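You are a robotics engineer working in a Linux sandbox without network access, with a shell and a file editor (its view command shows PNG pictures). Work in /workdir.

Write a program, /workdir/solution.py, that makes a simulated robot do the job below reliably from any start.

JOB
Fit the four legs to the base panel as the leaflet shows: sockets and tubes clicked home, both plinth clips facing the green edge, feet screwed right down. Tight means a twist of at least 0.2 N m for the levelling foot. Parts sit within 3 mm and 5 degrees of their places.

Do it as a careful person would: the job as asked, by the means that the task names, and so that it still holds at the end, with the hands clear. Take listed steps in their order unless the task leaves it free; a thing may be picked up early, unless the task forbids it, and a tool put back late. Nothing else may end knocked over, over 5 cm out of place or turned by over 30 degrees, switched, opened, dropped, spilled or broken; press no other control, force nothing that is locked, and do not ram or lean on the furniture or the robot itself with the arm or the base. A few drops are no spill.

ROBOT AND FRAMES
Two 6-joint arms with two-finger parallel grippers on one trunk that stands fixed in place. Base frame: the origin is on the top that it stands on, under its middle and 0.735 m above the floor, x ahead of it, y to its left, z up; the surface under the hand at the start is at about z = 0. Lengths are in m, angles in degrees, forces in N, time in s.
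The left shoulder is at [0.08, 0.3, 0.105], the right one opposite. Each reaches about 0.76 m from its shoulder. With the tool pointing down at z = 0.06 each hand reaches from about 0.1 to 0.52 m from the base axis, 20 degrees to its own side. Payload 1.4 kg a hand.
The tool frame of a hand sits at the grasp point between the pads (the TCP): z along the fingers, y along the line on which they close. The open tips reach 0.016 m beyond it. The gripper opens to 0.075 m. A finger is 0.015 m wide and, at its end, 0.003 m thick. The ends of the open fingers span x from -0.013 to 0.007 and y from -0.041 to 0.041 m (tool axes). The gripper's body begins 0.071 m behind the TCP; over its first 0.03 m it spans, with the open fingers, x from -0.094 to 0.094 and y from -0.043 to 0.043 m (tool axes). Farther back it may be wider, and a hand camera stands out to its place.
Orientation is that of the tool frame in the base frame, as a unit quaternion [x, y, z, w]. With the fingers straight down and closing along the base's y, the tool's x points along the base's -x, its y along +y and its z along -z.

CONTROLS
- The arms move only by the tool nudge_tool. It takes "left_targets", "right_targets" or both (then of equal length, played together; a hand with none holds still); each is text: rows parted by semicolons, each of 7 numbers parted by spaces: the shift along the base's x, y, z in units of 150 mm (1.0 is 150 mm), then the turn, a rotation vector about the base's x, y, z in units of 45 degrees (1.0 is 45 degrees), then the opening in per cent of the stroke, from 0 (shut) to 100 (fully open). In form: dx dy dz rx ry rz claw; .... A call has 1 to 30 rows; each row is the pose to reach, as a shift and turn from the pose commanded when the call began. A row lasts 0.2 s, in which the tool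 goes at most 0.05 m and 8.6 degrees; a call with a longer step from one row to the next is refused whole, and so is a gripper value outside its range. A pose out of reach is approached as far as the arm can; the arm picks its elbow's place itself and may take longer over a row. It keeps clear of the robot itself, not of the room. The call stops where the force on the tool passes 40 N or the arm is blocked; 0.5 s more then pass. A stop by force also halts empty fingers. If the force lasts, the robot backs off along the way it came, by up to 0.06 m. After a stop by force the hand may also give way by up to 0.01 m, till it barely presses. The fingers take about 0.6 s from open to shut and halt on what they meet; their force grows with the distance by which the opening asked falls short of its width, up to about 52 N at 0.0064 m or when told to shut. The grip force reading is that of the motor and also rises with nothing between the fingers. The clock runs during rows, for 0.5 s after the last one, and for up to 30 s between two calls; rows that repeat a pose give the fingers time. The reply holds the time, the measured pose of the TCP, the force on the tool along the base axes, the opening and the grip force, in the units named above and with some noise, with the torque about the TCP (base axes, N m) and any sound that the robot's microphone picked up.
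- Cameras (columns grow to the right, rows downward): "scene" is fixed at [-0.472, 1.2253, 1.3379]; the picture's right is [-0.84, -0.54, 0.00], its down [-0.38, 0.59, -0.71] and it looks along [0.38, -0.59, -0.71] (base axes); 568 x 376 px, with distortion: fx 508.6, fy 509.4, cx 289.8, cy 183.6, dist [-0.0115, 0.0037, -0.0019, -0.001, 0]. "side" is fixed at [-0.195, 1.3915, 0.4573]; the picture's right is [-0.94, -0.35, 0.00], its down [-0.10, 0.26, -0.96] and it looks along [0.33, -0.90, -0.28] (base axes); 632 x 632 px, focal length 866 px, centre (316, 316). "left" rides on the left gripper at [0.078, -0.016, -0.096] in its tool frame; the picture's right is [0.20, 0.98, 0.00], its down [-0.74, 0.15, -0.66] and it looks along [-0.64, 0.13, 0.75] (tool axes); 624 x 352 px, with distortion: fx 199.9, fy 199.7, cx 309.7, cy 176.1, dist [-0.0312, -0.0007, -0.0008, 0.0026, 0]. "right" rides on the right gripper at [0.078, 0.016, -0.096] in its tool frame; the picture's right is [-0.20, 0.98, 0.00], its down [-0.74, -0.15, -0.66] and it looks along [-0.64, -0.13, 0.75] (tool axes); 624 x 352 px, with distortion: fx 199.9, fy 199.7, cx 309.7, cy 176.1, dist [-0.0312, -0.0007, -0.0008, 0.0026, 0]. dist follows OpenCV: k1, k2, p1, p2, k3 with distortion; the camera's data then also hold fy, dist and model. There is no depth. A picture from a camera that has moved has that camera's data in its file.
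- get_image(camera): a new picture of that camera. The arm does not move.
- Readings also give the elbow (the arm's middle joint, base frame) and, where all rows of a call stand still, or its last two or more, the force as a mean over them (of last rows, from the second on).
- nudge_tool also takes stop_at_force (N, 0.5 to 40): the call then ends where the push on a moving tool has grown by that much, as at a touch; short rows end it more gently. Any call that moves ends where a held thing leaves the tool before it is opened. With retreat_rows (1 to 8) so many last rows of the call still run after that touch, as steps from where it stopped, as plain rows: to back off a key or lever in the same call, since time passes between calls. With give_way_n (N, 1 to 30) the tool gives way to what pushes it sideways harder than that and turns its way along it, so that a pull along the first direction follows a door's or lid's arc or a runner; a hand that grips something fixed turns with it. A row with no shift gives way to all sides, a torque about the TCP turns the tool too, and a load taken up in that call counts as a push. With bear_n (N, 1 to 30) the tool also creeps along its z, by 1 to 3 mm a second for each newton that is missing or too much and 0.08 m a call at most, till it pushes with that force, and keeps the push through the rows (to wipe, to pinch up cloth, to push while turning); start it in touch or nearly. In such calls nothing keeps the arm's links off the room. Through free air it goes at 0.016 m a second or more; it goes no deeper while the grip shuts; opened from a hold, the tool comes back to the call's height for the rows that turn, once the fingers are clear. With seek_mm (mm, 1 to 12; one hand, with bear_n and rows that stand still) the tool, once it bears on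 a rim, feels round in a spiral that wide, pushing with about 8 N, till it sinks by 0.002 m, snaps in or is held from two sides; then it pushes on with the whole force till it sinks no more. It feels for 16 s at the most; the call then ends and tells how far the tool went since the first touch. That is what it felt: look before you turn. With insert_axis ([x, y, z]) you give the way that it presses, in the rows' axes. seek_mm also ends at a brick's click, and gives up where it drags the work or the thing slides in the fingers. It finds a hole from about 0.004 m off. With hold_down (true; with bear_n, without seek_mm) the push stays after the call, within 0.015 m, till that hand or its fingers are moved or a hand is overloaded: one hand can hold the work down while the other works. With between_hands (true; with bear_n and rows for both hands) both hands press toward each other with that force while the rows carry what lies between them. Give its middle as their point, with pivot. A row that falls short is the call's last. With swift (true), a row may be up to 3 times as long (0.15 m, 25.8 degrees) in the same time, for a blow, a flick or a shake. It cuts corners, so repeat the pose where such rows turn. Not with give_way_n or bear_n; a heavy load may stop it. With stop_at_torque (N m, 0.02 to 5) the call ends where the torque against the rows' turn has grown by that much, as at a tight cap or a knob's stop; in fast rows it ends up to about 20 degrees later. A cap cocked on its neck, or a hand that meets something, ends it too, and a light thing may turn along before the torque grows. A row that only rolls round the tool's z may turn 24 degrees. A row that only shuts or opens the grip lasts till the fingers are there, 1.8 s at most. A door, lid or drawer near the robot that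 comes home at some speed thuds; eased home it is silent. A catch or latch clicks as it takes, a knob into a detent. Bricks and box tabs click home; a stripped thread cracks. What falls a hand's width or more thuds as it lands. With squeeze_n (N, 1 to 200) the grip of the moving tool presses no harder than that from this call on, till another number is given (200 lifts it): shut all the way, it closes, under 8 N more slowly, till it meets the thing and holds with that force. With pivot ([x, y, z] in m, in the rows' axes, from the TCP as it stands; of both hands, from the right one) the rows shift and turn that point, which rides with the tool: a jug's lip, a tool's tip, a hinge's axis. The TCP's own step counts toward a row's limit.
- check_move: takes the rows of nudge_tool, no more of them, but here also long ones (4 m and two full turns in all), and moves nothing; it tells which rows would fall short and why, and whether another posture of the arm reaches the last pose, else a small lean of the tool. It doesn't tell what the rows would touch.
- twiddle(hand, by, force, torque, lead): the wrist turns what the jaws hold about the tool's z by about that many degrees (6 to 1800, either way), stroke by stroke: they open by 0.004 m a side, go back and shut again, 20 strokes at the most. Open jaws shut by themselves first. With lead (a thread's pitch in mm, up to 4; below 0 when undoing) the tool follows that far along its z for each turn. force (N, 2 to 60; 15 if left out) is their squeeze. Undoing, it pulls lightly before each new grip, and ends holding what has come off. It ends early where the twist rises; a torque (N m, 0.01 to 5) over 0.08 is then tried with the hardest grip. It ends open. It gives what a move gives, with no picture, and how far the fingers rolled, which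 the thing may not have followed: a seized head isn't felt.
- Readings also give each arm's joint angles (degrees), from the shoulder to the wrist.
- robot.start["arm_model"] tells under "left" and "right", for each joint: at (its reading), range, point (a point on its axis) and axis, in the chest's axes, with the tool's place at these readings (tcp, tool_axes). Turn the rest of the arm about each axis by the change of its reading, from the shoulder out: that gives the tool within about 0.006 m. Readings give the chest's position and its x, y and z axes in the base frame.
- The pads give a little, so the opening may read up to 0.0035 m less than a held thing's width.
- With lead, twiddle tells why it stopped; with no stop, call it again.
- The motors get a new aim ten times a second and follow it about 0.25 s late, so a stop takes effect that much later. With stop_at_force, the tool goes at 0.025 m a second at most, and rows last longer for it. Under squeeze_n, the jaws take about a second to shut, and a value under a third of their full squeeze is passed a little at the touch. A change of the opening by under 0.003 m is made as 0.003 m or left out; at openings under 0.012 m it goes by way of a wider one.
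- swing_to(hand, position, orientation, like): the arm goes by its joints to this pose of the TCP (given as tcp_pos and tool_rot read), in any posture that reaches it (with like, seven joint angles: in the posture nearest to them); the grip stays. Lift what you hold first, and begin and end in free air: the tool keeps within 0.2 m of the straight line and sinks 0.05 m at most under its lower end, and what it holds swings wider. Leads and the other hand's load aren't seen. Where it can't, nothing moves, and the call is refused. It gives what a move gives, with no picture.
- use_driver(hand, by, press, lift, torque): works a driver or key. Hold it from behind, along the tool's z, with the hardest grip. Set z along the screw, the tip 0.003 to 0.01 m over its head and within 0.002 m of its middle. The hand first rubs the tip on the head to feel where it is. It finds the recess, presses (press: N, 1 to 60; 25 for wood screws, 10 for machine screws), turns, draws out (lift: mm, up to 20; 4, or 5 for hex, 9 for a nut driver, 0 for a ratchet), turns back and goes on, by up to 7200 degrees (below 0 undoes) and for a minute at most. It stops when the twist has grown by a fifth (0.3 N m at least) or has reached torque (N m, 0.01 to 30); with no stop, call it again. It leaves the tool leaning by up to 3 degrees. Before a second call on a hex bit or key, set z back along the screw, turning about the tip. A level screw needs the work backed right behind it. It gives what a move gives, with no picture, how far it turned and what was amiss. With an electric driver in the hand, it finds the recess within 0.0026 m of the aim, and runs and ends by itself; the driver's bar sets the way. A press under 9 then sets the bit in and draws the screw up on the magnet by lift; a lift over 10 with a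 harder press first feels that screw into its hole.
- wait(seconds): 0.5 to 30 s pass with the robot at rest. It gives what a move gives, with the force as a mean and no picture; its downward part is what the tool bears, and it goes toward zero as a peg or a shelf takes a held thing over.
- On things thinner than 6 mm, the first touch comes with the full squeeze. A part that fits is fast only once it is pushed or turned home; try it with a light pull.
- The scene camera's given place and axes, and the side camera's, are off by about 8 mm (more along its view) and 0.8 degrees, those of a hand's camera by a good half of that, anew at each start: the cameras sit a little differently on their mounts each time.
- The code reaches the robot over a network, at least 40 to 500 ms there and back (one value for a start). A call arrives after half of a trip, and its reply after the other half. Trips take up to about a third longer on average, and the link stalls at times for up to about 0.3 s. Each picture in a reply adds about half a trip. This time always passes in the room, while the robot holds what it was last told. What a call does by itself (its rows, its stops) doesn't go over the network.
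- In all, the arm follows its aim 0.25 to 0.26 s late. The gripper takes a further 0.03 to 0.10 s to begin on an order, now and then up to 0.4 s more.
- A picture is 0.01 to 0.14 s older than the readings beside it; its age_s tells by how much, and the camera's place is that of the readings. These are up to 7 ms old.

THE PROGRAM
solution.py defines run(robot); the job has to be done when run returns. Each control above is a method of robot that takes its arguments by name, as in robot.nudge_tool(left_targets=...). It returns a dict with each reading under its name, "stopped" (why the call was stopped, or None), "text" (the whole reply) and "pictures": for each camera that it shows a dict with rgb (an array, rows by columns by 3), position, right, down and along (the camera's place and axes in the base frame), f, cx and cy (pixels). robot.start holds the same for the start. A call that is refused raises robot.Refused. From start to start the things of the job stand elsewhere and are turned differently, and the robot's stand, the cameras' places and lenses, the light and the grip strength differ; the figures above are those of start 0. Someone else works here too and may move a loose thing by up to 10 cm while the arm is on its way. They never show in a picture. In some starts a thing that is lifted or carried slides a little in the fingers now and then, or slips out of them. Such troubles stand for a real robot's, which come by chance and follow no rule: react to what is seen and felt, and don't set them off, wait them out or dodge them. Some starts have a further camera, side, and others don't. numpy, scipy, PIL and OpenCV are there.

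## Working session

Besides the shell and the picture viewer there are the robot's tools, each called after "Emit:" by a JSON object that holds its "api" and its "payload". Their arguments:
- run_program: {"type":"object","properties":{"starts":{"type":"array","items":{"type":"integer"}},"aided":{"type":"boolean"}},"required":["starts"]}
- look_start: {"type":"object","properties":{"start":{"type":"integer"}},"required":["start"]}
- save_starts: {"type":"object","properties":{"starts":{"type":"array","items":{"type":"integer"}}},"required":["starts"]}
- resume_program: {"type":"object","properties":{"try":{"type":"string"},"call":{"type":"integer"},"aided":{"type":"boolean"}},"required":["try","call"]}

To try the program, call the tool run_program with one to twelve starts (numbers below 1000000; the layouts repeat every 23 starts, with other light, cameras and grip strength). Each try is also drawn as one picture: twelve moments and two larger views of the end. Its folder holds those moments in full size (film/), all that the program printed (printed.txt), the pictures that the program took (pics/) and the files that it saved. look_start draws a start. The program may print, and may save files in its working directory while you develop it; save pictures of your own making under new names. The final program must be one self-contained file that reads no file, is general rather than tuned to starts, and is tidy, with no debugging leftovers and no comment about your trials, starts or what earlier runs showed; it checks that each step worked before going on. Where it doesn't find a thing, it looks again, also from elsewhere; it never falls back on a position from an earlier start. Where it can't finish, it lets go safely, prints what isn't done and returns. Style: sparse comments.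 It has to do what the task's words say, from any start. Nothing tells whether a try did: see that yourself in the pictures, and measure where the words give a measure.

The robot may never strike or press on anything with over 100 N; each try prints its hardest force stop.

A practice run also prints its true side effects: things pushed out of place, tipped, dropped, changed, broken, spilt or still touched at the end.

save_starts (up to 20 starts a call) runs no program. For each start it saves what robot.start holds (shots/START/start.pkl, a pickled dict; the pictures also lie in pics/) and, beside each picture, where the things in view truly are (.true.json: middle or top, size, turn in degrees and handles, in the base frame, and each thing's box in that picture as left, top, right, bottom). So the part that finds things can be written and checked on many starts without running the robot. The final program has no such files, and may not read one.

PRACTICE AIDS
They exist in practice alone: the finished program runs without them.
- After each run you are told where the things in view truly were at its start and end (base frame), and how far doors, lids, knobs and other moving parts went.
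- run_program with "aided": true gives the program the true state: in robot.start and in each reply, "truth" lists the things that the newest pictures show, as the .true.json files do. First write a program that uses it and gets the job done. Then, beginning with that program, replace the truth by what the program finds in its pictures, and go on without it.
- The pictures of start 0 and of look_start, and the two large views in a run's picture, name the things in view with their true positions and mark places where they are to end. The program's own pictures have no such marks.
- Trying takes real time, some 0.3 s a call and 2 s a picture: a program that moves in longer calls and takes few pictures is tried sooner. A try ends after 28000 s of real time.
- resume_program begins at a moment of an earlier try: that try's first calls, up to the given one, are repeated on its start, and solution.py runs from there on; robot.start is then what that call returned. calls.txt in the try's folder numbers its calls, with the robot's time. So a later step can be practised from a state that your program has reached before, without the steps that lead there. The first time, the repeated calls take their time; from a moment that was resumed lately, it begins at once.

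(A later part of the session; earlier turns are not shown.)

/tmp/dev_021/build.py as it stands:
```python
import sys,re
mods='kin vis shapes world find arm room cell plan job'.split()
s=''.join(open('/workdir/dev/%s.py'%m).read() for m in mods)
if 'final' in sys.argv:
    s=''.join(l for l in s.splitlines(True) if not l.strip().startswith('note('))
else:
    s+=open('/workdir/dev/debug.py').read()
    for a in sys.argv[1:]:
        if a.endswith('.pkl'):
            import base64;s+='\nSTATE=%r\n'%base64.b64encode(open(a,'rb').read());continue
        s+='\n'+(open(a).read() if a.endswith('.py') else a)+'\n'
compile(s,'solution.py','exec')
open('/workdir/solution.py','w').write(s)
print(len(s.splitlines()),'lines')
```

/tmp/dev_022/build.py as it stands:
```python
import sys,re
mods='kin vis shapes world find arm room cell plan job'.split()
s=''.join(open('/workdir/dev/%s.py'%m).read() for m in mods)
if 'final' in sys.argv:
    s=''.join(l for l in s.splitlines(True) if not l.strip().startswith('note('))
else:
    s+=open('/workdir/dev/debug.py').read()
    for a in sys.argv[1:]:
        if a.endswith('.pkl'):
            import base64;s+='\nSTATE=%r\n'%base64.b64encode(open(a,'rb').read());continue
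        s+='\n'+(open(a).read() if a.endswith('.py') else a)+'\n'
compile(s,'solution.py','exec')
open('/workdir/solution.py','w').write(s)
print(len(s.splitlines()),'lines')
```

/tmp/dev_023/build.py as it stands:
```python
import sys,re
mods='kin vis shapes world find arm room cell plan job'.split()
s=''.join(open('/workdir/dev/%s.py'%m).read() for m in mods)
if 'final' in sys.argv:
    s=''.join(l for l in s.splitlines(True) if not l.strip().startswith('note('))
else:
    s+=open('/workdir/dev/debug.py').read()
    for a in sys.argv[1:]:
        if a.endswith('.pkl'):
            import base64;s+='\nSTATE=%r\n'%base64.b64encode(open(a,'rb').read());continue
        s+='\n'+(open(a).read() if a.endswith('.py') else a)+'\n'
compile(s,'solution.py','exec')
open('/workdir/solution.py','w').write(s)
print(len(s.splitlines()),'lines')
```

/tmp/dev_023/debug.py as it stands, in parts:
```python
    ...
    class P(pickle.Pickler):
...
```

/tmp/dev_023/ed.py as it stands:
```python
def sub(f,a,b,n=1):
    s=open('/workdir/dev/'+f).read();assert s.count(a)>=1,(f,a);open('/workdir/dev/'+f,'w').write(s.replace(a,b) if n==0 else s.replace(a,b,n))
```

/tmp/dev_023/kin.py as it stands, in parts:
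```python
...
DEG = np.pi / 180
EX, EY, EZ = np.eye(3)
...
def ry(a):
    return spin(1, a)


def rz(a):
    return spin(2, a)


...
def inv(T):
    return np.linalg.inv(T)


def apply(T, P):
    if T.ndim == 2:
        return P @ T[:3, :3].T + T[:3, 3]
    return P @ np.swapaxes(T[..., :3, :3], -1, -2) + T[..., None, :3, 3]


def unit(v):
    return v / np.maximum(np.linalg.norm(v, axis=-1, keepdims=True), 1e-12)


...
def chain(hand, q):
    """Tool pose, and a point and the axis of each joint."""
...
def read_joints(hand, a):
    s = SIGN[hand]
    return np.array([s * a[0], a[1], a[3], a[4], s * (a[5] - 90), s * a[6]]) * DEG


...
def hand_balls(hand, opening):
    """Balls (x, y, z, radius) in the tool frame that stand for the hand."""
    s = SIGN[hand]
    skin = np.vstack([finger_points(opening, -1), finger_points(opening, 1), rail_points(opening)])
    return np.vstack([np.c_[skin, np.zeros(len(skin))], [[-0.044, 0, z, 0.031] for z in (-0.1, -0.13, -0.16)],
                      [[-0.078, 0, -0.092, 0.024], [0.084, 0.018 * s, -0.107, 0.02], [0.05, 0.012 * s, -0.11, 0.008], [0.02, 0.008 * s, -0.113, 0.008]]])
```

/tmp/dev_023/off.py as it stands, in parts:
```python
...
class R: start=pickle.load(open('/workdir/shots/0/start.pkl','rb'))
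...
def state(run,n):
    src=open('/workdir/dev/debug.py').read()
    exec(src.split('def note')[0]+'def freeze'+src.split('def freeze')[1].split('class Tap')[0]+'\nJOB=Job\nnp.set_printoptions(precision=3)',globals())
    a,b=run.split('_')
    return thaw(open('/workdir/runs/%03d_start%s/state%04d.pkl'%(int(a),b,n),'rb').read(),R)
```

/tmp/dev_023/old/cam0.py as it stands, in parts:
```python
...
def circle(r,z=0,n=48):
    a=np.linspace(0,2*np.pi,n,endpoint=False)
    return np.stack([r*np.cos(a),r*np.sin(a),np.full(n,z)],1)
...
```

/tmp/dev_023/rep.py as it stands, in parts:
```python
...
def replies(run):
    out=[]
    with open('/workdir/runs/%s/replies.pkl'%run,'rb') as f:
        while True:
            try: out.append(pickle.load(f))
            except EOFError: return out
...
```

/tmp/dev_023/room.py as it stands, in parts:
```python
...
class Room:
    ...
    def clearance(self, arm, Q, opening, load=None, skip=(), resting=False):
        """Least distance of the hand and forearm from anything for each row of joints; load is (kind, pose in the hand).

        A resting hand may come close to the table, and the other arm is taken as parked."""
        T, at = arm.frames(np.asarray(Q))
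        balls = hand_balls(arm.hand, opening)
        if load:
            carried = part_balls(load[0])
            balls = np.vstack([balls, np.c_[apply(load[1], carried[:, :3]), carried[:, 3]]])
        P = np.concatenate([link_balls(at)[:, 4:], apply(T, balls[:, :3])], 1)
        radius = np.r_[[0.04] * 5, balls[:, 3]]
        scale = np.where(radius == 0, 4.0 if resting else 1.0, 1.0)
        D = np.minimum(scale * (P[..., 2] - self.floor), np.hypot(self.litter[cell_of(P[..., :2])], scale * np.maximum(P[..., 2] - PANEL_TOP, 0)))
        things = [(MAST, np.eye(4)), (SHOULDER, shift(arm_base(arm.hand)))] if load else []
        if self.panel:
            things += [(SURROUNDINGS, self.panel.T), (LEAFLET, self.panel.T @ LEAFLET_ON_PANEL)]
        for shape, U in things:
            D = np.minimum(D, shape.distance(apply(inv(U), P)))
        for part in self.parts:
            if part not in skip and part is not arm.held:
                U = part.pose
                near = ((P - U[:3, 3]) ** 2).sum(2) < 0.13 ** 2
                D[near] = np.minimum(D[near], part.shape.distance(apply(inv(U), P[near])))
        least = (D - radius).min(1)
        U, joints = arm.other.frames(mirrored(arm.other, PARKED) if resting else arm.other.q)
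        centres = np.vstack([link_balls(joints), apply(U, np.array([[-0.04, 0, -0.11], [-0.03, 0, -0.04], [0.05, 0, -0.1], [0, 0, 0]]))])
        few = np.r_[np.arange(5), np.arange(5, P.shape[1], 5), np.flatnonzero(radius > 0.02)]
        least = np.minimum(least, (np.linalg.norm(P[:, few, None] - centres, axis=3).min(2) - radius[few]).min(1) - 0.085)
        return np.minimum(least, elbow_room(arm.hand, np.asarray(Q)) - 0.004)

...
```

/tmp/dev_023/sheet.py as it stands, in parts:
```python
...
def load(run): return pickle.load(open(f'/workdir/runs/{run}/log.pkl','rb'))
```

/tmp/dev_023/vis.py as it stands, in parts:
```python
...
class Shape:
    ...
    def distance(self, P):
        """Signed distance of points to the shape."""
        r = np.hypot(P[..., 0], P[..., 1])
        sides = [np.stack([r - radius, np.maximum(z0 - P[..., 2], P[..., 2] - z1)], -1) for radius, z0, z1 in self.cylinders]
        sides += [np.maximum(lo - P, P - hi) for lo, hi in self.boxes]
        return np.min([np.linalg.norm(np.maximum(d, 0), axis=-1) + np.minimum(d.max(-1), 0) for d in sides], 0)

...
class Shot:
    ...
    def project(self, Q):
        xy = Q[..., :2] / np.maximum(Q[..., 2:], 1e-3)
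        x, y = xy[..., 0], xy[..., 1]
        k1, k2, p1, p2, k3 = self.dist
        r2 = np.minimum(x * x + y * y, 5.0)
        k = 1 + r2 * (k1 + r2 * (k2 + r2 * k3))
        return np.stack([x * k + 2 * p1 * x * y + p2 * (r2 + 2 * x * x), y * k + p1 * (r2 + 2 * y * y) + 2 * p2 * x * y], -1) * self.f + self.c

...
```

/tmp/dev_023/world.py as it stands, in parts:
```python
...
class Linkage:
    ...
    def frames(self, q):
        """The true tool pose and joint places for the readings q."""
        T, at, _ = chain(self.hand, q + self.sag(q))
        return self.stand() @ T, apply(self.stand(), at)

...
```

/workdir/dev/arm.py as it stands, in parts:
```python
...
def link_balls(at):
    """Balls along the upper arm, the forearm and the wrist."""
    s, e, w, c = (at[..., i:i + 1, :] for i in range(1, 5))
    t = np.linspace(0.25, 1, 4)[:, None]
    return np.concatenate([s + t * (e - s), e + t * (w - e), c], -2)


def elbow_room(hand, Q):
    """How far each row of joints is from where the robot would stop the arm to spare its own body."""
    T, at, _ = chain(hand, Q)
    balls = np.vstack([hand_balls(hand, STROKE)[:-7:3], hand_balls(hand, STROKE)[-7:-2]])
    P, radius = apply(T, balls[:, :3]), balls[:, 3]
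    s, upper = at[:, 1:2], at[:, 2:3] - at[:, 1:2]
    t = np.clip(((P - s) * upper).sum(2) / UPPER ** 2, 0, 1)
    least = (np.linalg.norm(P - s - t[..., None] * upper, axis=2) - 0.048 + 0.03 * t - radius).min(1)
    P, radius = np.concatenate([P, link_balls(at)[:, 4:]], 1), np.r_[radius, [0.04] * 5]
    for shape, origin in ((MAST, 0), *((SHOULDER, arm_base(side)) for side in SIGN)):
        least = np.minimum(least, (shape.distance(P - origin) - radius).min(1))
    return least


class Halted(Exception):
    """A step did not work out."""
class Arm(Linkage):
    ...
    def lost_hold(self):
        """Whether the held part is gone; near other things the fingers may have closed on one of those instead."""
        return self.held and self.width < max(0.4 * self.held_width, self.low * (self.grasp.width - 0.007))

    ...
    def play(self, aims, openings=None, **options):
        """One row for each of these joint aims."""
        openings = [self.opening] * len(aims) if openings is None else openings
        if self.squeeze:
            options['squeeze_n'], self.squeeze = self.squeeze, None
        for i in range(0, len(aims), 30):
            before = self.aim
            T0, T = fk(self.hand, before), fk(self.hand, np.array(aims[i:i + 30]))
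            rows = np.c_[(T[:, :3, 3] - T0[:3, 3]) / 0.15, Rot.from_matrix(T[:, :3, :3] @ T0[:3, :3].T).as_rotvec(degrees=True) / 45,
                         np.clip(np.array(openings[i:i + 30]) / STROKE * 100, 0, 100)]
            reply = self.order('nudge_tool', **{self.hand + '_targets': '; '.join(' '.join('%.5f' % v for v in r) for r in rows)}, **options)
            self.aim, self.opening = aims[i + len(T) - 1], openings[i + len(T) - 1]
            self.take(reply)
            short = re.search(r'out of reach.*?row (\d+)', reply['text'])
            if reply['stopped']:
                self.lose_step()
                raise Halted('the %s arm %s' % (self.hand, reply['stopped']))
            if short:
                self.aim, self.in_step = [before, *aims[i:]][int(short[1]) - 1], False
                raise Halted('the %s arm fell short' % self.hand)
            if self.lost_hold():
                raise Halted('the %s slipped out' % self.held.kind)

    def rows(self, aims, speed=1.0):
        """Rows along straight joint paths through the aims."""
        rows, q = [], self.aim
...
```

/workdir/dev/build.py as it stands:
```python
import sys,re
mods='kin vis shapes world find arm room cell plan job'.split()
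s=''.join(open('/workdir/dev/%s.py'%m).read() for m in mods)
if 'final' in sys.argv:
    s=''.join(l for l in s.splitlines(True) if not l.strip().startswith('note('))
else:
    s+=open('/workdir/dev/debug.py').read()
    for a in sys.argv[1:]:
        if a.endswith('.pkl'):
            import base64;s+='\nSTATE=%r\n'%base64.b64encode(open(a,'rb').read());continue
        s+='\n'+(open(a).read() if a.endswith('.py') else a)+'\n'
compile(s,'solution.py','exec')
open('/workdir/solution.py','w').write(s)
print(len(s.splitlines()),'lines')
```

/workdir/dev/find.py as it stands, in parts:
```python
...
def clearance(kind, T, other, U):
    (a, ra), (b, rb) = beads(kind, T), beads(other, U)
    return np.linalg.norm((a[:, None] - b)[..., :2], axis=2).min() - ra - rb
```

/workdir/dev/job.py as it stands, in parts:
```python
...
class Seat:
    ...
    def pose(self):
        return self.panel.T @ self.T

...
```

```bash
cd /workdir/dev; export OMP_NUM_THREADS=1; cat > t43.py <<'E'
from off import *
job=state('23_21',1107);arm=job.arms[0]
f=open('../runs/023_start21/replies.pkl','rb');Rs={}
while True:
    try: n,name,kw,r=pickle.load(f);Rs[n]=(name,r)
    except EOFError: break
foot=[p for p in job.parts if p.kind=='foot' and p.parent is not None and p.pose[1,3]<.1][0]
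print(foot.pose[:3,3])
for n in (1108,1109,1110,1111,1112,1113,1120):
    name,r=Rs[n];q=read_joints('left',r['left_joint angles'])
    T,at=arm.frames(q)
    B=link_balls(at)
    print(n,name,(q/DEG).round(),'e',at[2],'w',at[3],'c',at[4],'dist',(foot.shape.distance(apply(inv(foot.pose),B[4:]))*1000).round(),'clear',job.clearance(arm,[q],.06,resting=True,skip=[p for p in job.parts if p.parent is None]), 'leant' in r['text'])
    R4=rz(q[0])@ry(q[1]+q[2]+q[3]);R3=rz(q[0])@ry(q[1]+q[2])
    top=foot.pose[:3,3]+[0,0,.021]
    print('   top in forearm frame from wrist',(top-at[3])@R3,' in link4',(top-at[3])@R4, 'elbow in forearm frame',(at[2]-at[3])@R3)
E
python3 t43.py; ls ../runs/023_start21/film
```

```text
[0.273 0.081 0.133]
1108 nudge_tool [ 10. -24. 109.  78.  38.  64.] e [-0.033  0.286  0.344] w [0.202 0.325 0.427] c [0.224 0.328 0.357] dist [366. 351. 348. 354. 302.] clear [0.032] False
   top in forearm frame from wrist [ 0.275 -0.252  0.004]  in link4 [ 0.053 -0.252  0.27 ] elbow in forearm frame [ 0.062  0.002 -0.245]
1109 nudge_tool [-45.  -8. 137.  57.  46. -72.] e [0.042 0.314 0.366] w [0.205 0.152 0.261] c [0.2   0.156 0.187] dist [305. 244. 184. 128.  83.] clear [0.033] True
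   top in forearm frame from wrist [ 0.023 -0.002  0.144]  in link4 [-0.109 -0.002  0.096] elbow in forearm frame [ 0.061  0.001 -0.245]
1110 wait [-45.  -8. 137.  57.  46. -72.] e [0.042 0.314 0.366] w [0.205 0.152 0.261] c [0.201 0.156 0.187] dist [305. 244. 184. 128.  83.] clear [0.033] True
   top in forearm frame from wrist [ 0.023 -0.002  0.144]  in link4 [-0.109 -0.002  0.097] elbow in forearm frame [ 0.061  0.001 -0.245]
00_0s.png
01_55s.png
02_140s.png
03_204s.png
04_313s.png
05_475s.png
06_718s.png
07_876s.png
08_1063s.png
09_1258s.png
10_1671s.png
11_1866s.pngTraceback (most recent call last):
  File "/workdir/dev/t43.py", line 10, in <module>
    name,r=Rs[n];q=read_joints('left',r['left_joint angles'])
                                      ~^^^^^^^^^^^^^^^^^^^^^
KeyError: 'left_joint angles'
```

```bash
cd /workdir/dev; export OMP_NUM_THREADS=1; cat > t44.py <<'E'
from off import *
st=R.start;pic=st['pictures']['side'];shot=Shot(pic)
C=pose(np.array([pic['right'],pic['down'],pic['along']]).T,pic['position'])
im=cv2.resize(pic['rgb'],None,fx=3,fy=3,interpolation=cv2.INTER_CUBIC)
q=read_joints('left',st['left_joint angles']);T,at,axes=chain('left',q)
def ball(p,r,col):
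    Q=apply(inv(C),p[None]);u=shot.project(Q)[0];cv2.circle(im,tuple(int(v) for v in (u+.5)*3),int(3*r*shot.f[0]/Q[0,2]),col,1)
for p in link_balls(at): ball(p,.04,(0,255,0))
for b in hand_balls('left',.075)[-7:]: ball(apply(T,b[None,:3])[0],b[3],(255,255,0))
ball(at[4]-.06*axes[4],.035,(255,0,0))
u=shot.project(apply(inv(C),at[4][None]))[0]*3
x,y=int(u[0]),int(u[1]);cv2.imwrite('/workdir/tmp/m.png',im[max(y-450,0):y+450,max(x-450,0):x+750,::-1])
E
python3 t44.py
```

```text
(no output)
```

View /workdir/tmp/m.png

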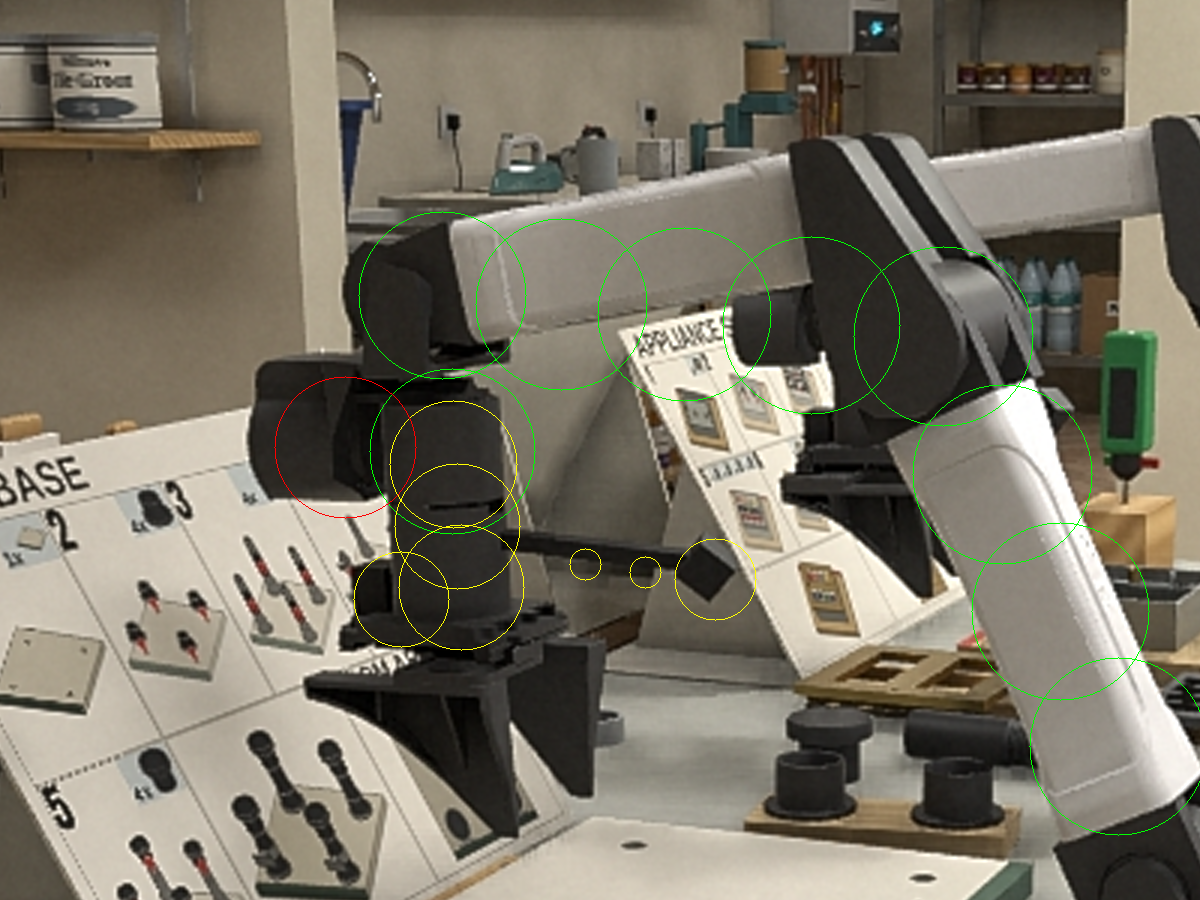

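```bash
cd /workdir/dev; export OMP_NUM_THREADS=1 OPENBLAS_NUM_THREADS=1; (for k in socket clip; do python3 t13.py $k; done > /tmp/before1.txt & for k in tube foot; do python3 t13.py $k; done > /tmp/before2.txt; wait); python3 - <<'E'
from ed import sub
sub('arm.py','''    """Balls along the upper arm, the forearm and the wrist."""
    s, e, w, c = (at[..., i:i + 1, :] for i in range(1, 5))
    t = np.linspace(0.25, 1, 4)[:, None]
    return np.concatenate([s + t * (e - s), e + t * (w - e), c], -2)
''','''    """Balls along the upper arm, the forearm, the wrist and its motor."""
    b, s, e, w, c = (at[..., i:i + 1, :] for i in range(5))
    t = np.linspace(0.25, 1, 4)[:, None]
    return np.concatenate([s + t * (e - s), e + t * (w - e), c, c - 0.058 * unit(np.cross(np.cross(EZ, s - b), c - w))], -2)
''')
sub('arm.py',"np.r_[radius, [0.04] * 5]","np.r_[radius, [0.04] * 6]")
sub('room.py',"np.r_[[0.04] * 5, balls[:, 3]]","np.r_[[0.04] * 6, balls[:, 3]]")
sub('room.py',"few = np.r_[np.arange(5), np.arange(5, P.shape[1], 5), np.flatnonzero(radius > 0.02)]","few = np.r_[np.arange(6, P.shape[1], 5), np.flatnonzero(radius > 0.02)]")
sub('arm.py',"""            if self.lost_hold():
                raise Halted('the %s slipped out' % self.held.kind)
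""","""            if self.lost_hold():
                raise Halted('the %s slipped out' % self.held.kind)
            if 'leant on' in reply['text'] and 'leant on' not in said:
                raise Halted('the %s arm touched something' % self.hand)
""")
sub('arm.py',"""            before = self.aim
""","""            before, said = self.aim, self.reply['text']
""")
E
echo done
```

```text
done
```

```bash
cd /workdir/dev; export OMP_NUM_THREADS=1 OPENBLAS_NUM_THREADS=1; (for k in socket clip; do python3 t13.py $k; done > /tmp/after1.txt & for k in tube foot; do python3 t13.py $k; done > /tmp/after2.txt; wait); for n in 1 2; do sed -E 's/ [0-9]+s$//' /tmp/before$n.txt > /tmp/x; sed -E 's/ [0-9]+s$//' /tmp/after$n.txt > /tmp/y; diff /tmp/x /tmp/y | grep -E '^[<>]'; done; cat /tmp/after1.txt /tmp/after2.txt | grep -E "XXXX|[ +R][0-9]{2,}\+|\+[0-9]{2}|R[2-9][0-9]"
```

```text
< 13  | l20 0+4 | l10 0+0 | r10 0+0 | l0 0+0
> 13  | r20 0+4 | l10 0+0 | r10 0+0 | l0 0+0
< 1  | r45 8+0 | l0 0+R12
> 1  | r30 4+R12 | l0 0+R12
< 0  | l60 3+3 | l15 0+0 | r-45 0+4 | r-90 2+R12
> 0  | l60 3+3 | r-90 2+R12 | r-45 0+4 | l15 0+0
< 10  | r-45 1+5 | l70 2+3 | r-45 0+4 | l-55 1+2
> 10  | r-45 0+5 | l70 2+3 | r60 1+2 | l-55 1+2
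< 12  | l-90 2+R13 | l70 2+2 | l-45 0+2 | l-45 0+2
> 12  | l-45 0+4 | l70 2+2 | r115 2+R12 | l-45 0+2
< 16  | r-55 4+5 | l-45 0+3 | l-45 1+2 | l-55 7+2
> 16  | r-55 9+5 | l-45 0+3 | l-45 1+2 | l-55 7+2
< 18  | r-55 1+4 | l-55 1+4 | r90 2+R12 | l-45 0+2
> 18  | r-55 1+4 | l-45 2+4 | r90 2+R12 | l-55 1+2
0  | l-60 36+R12 | l10 0+0 | r10 0+0 | l10 0+0 8s
22  | r30 1+4 | l10 0+0 | r-30 13+4 | l0 0+0 8s
13  | r-55 1+4 | l70 10+3 | r90 4+R12 | l70 3+2 9s
22  | r-70 10+12 | l70 3+3 | r60 1+2 | l-45 0+2 8s
```

```bash
cd /workdir/dev; python3 build.py; rm -rf /tmp/dev_024; cp -r /workdir/dev /tmp/dev_024; df -h /workdir | tail -1; du -sh /workdir/runs
```

```text
2167 lines
/dev/vda        252G   12G   71G  14% /
5.0G	/workdir/runs
```

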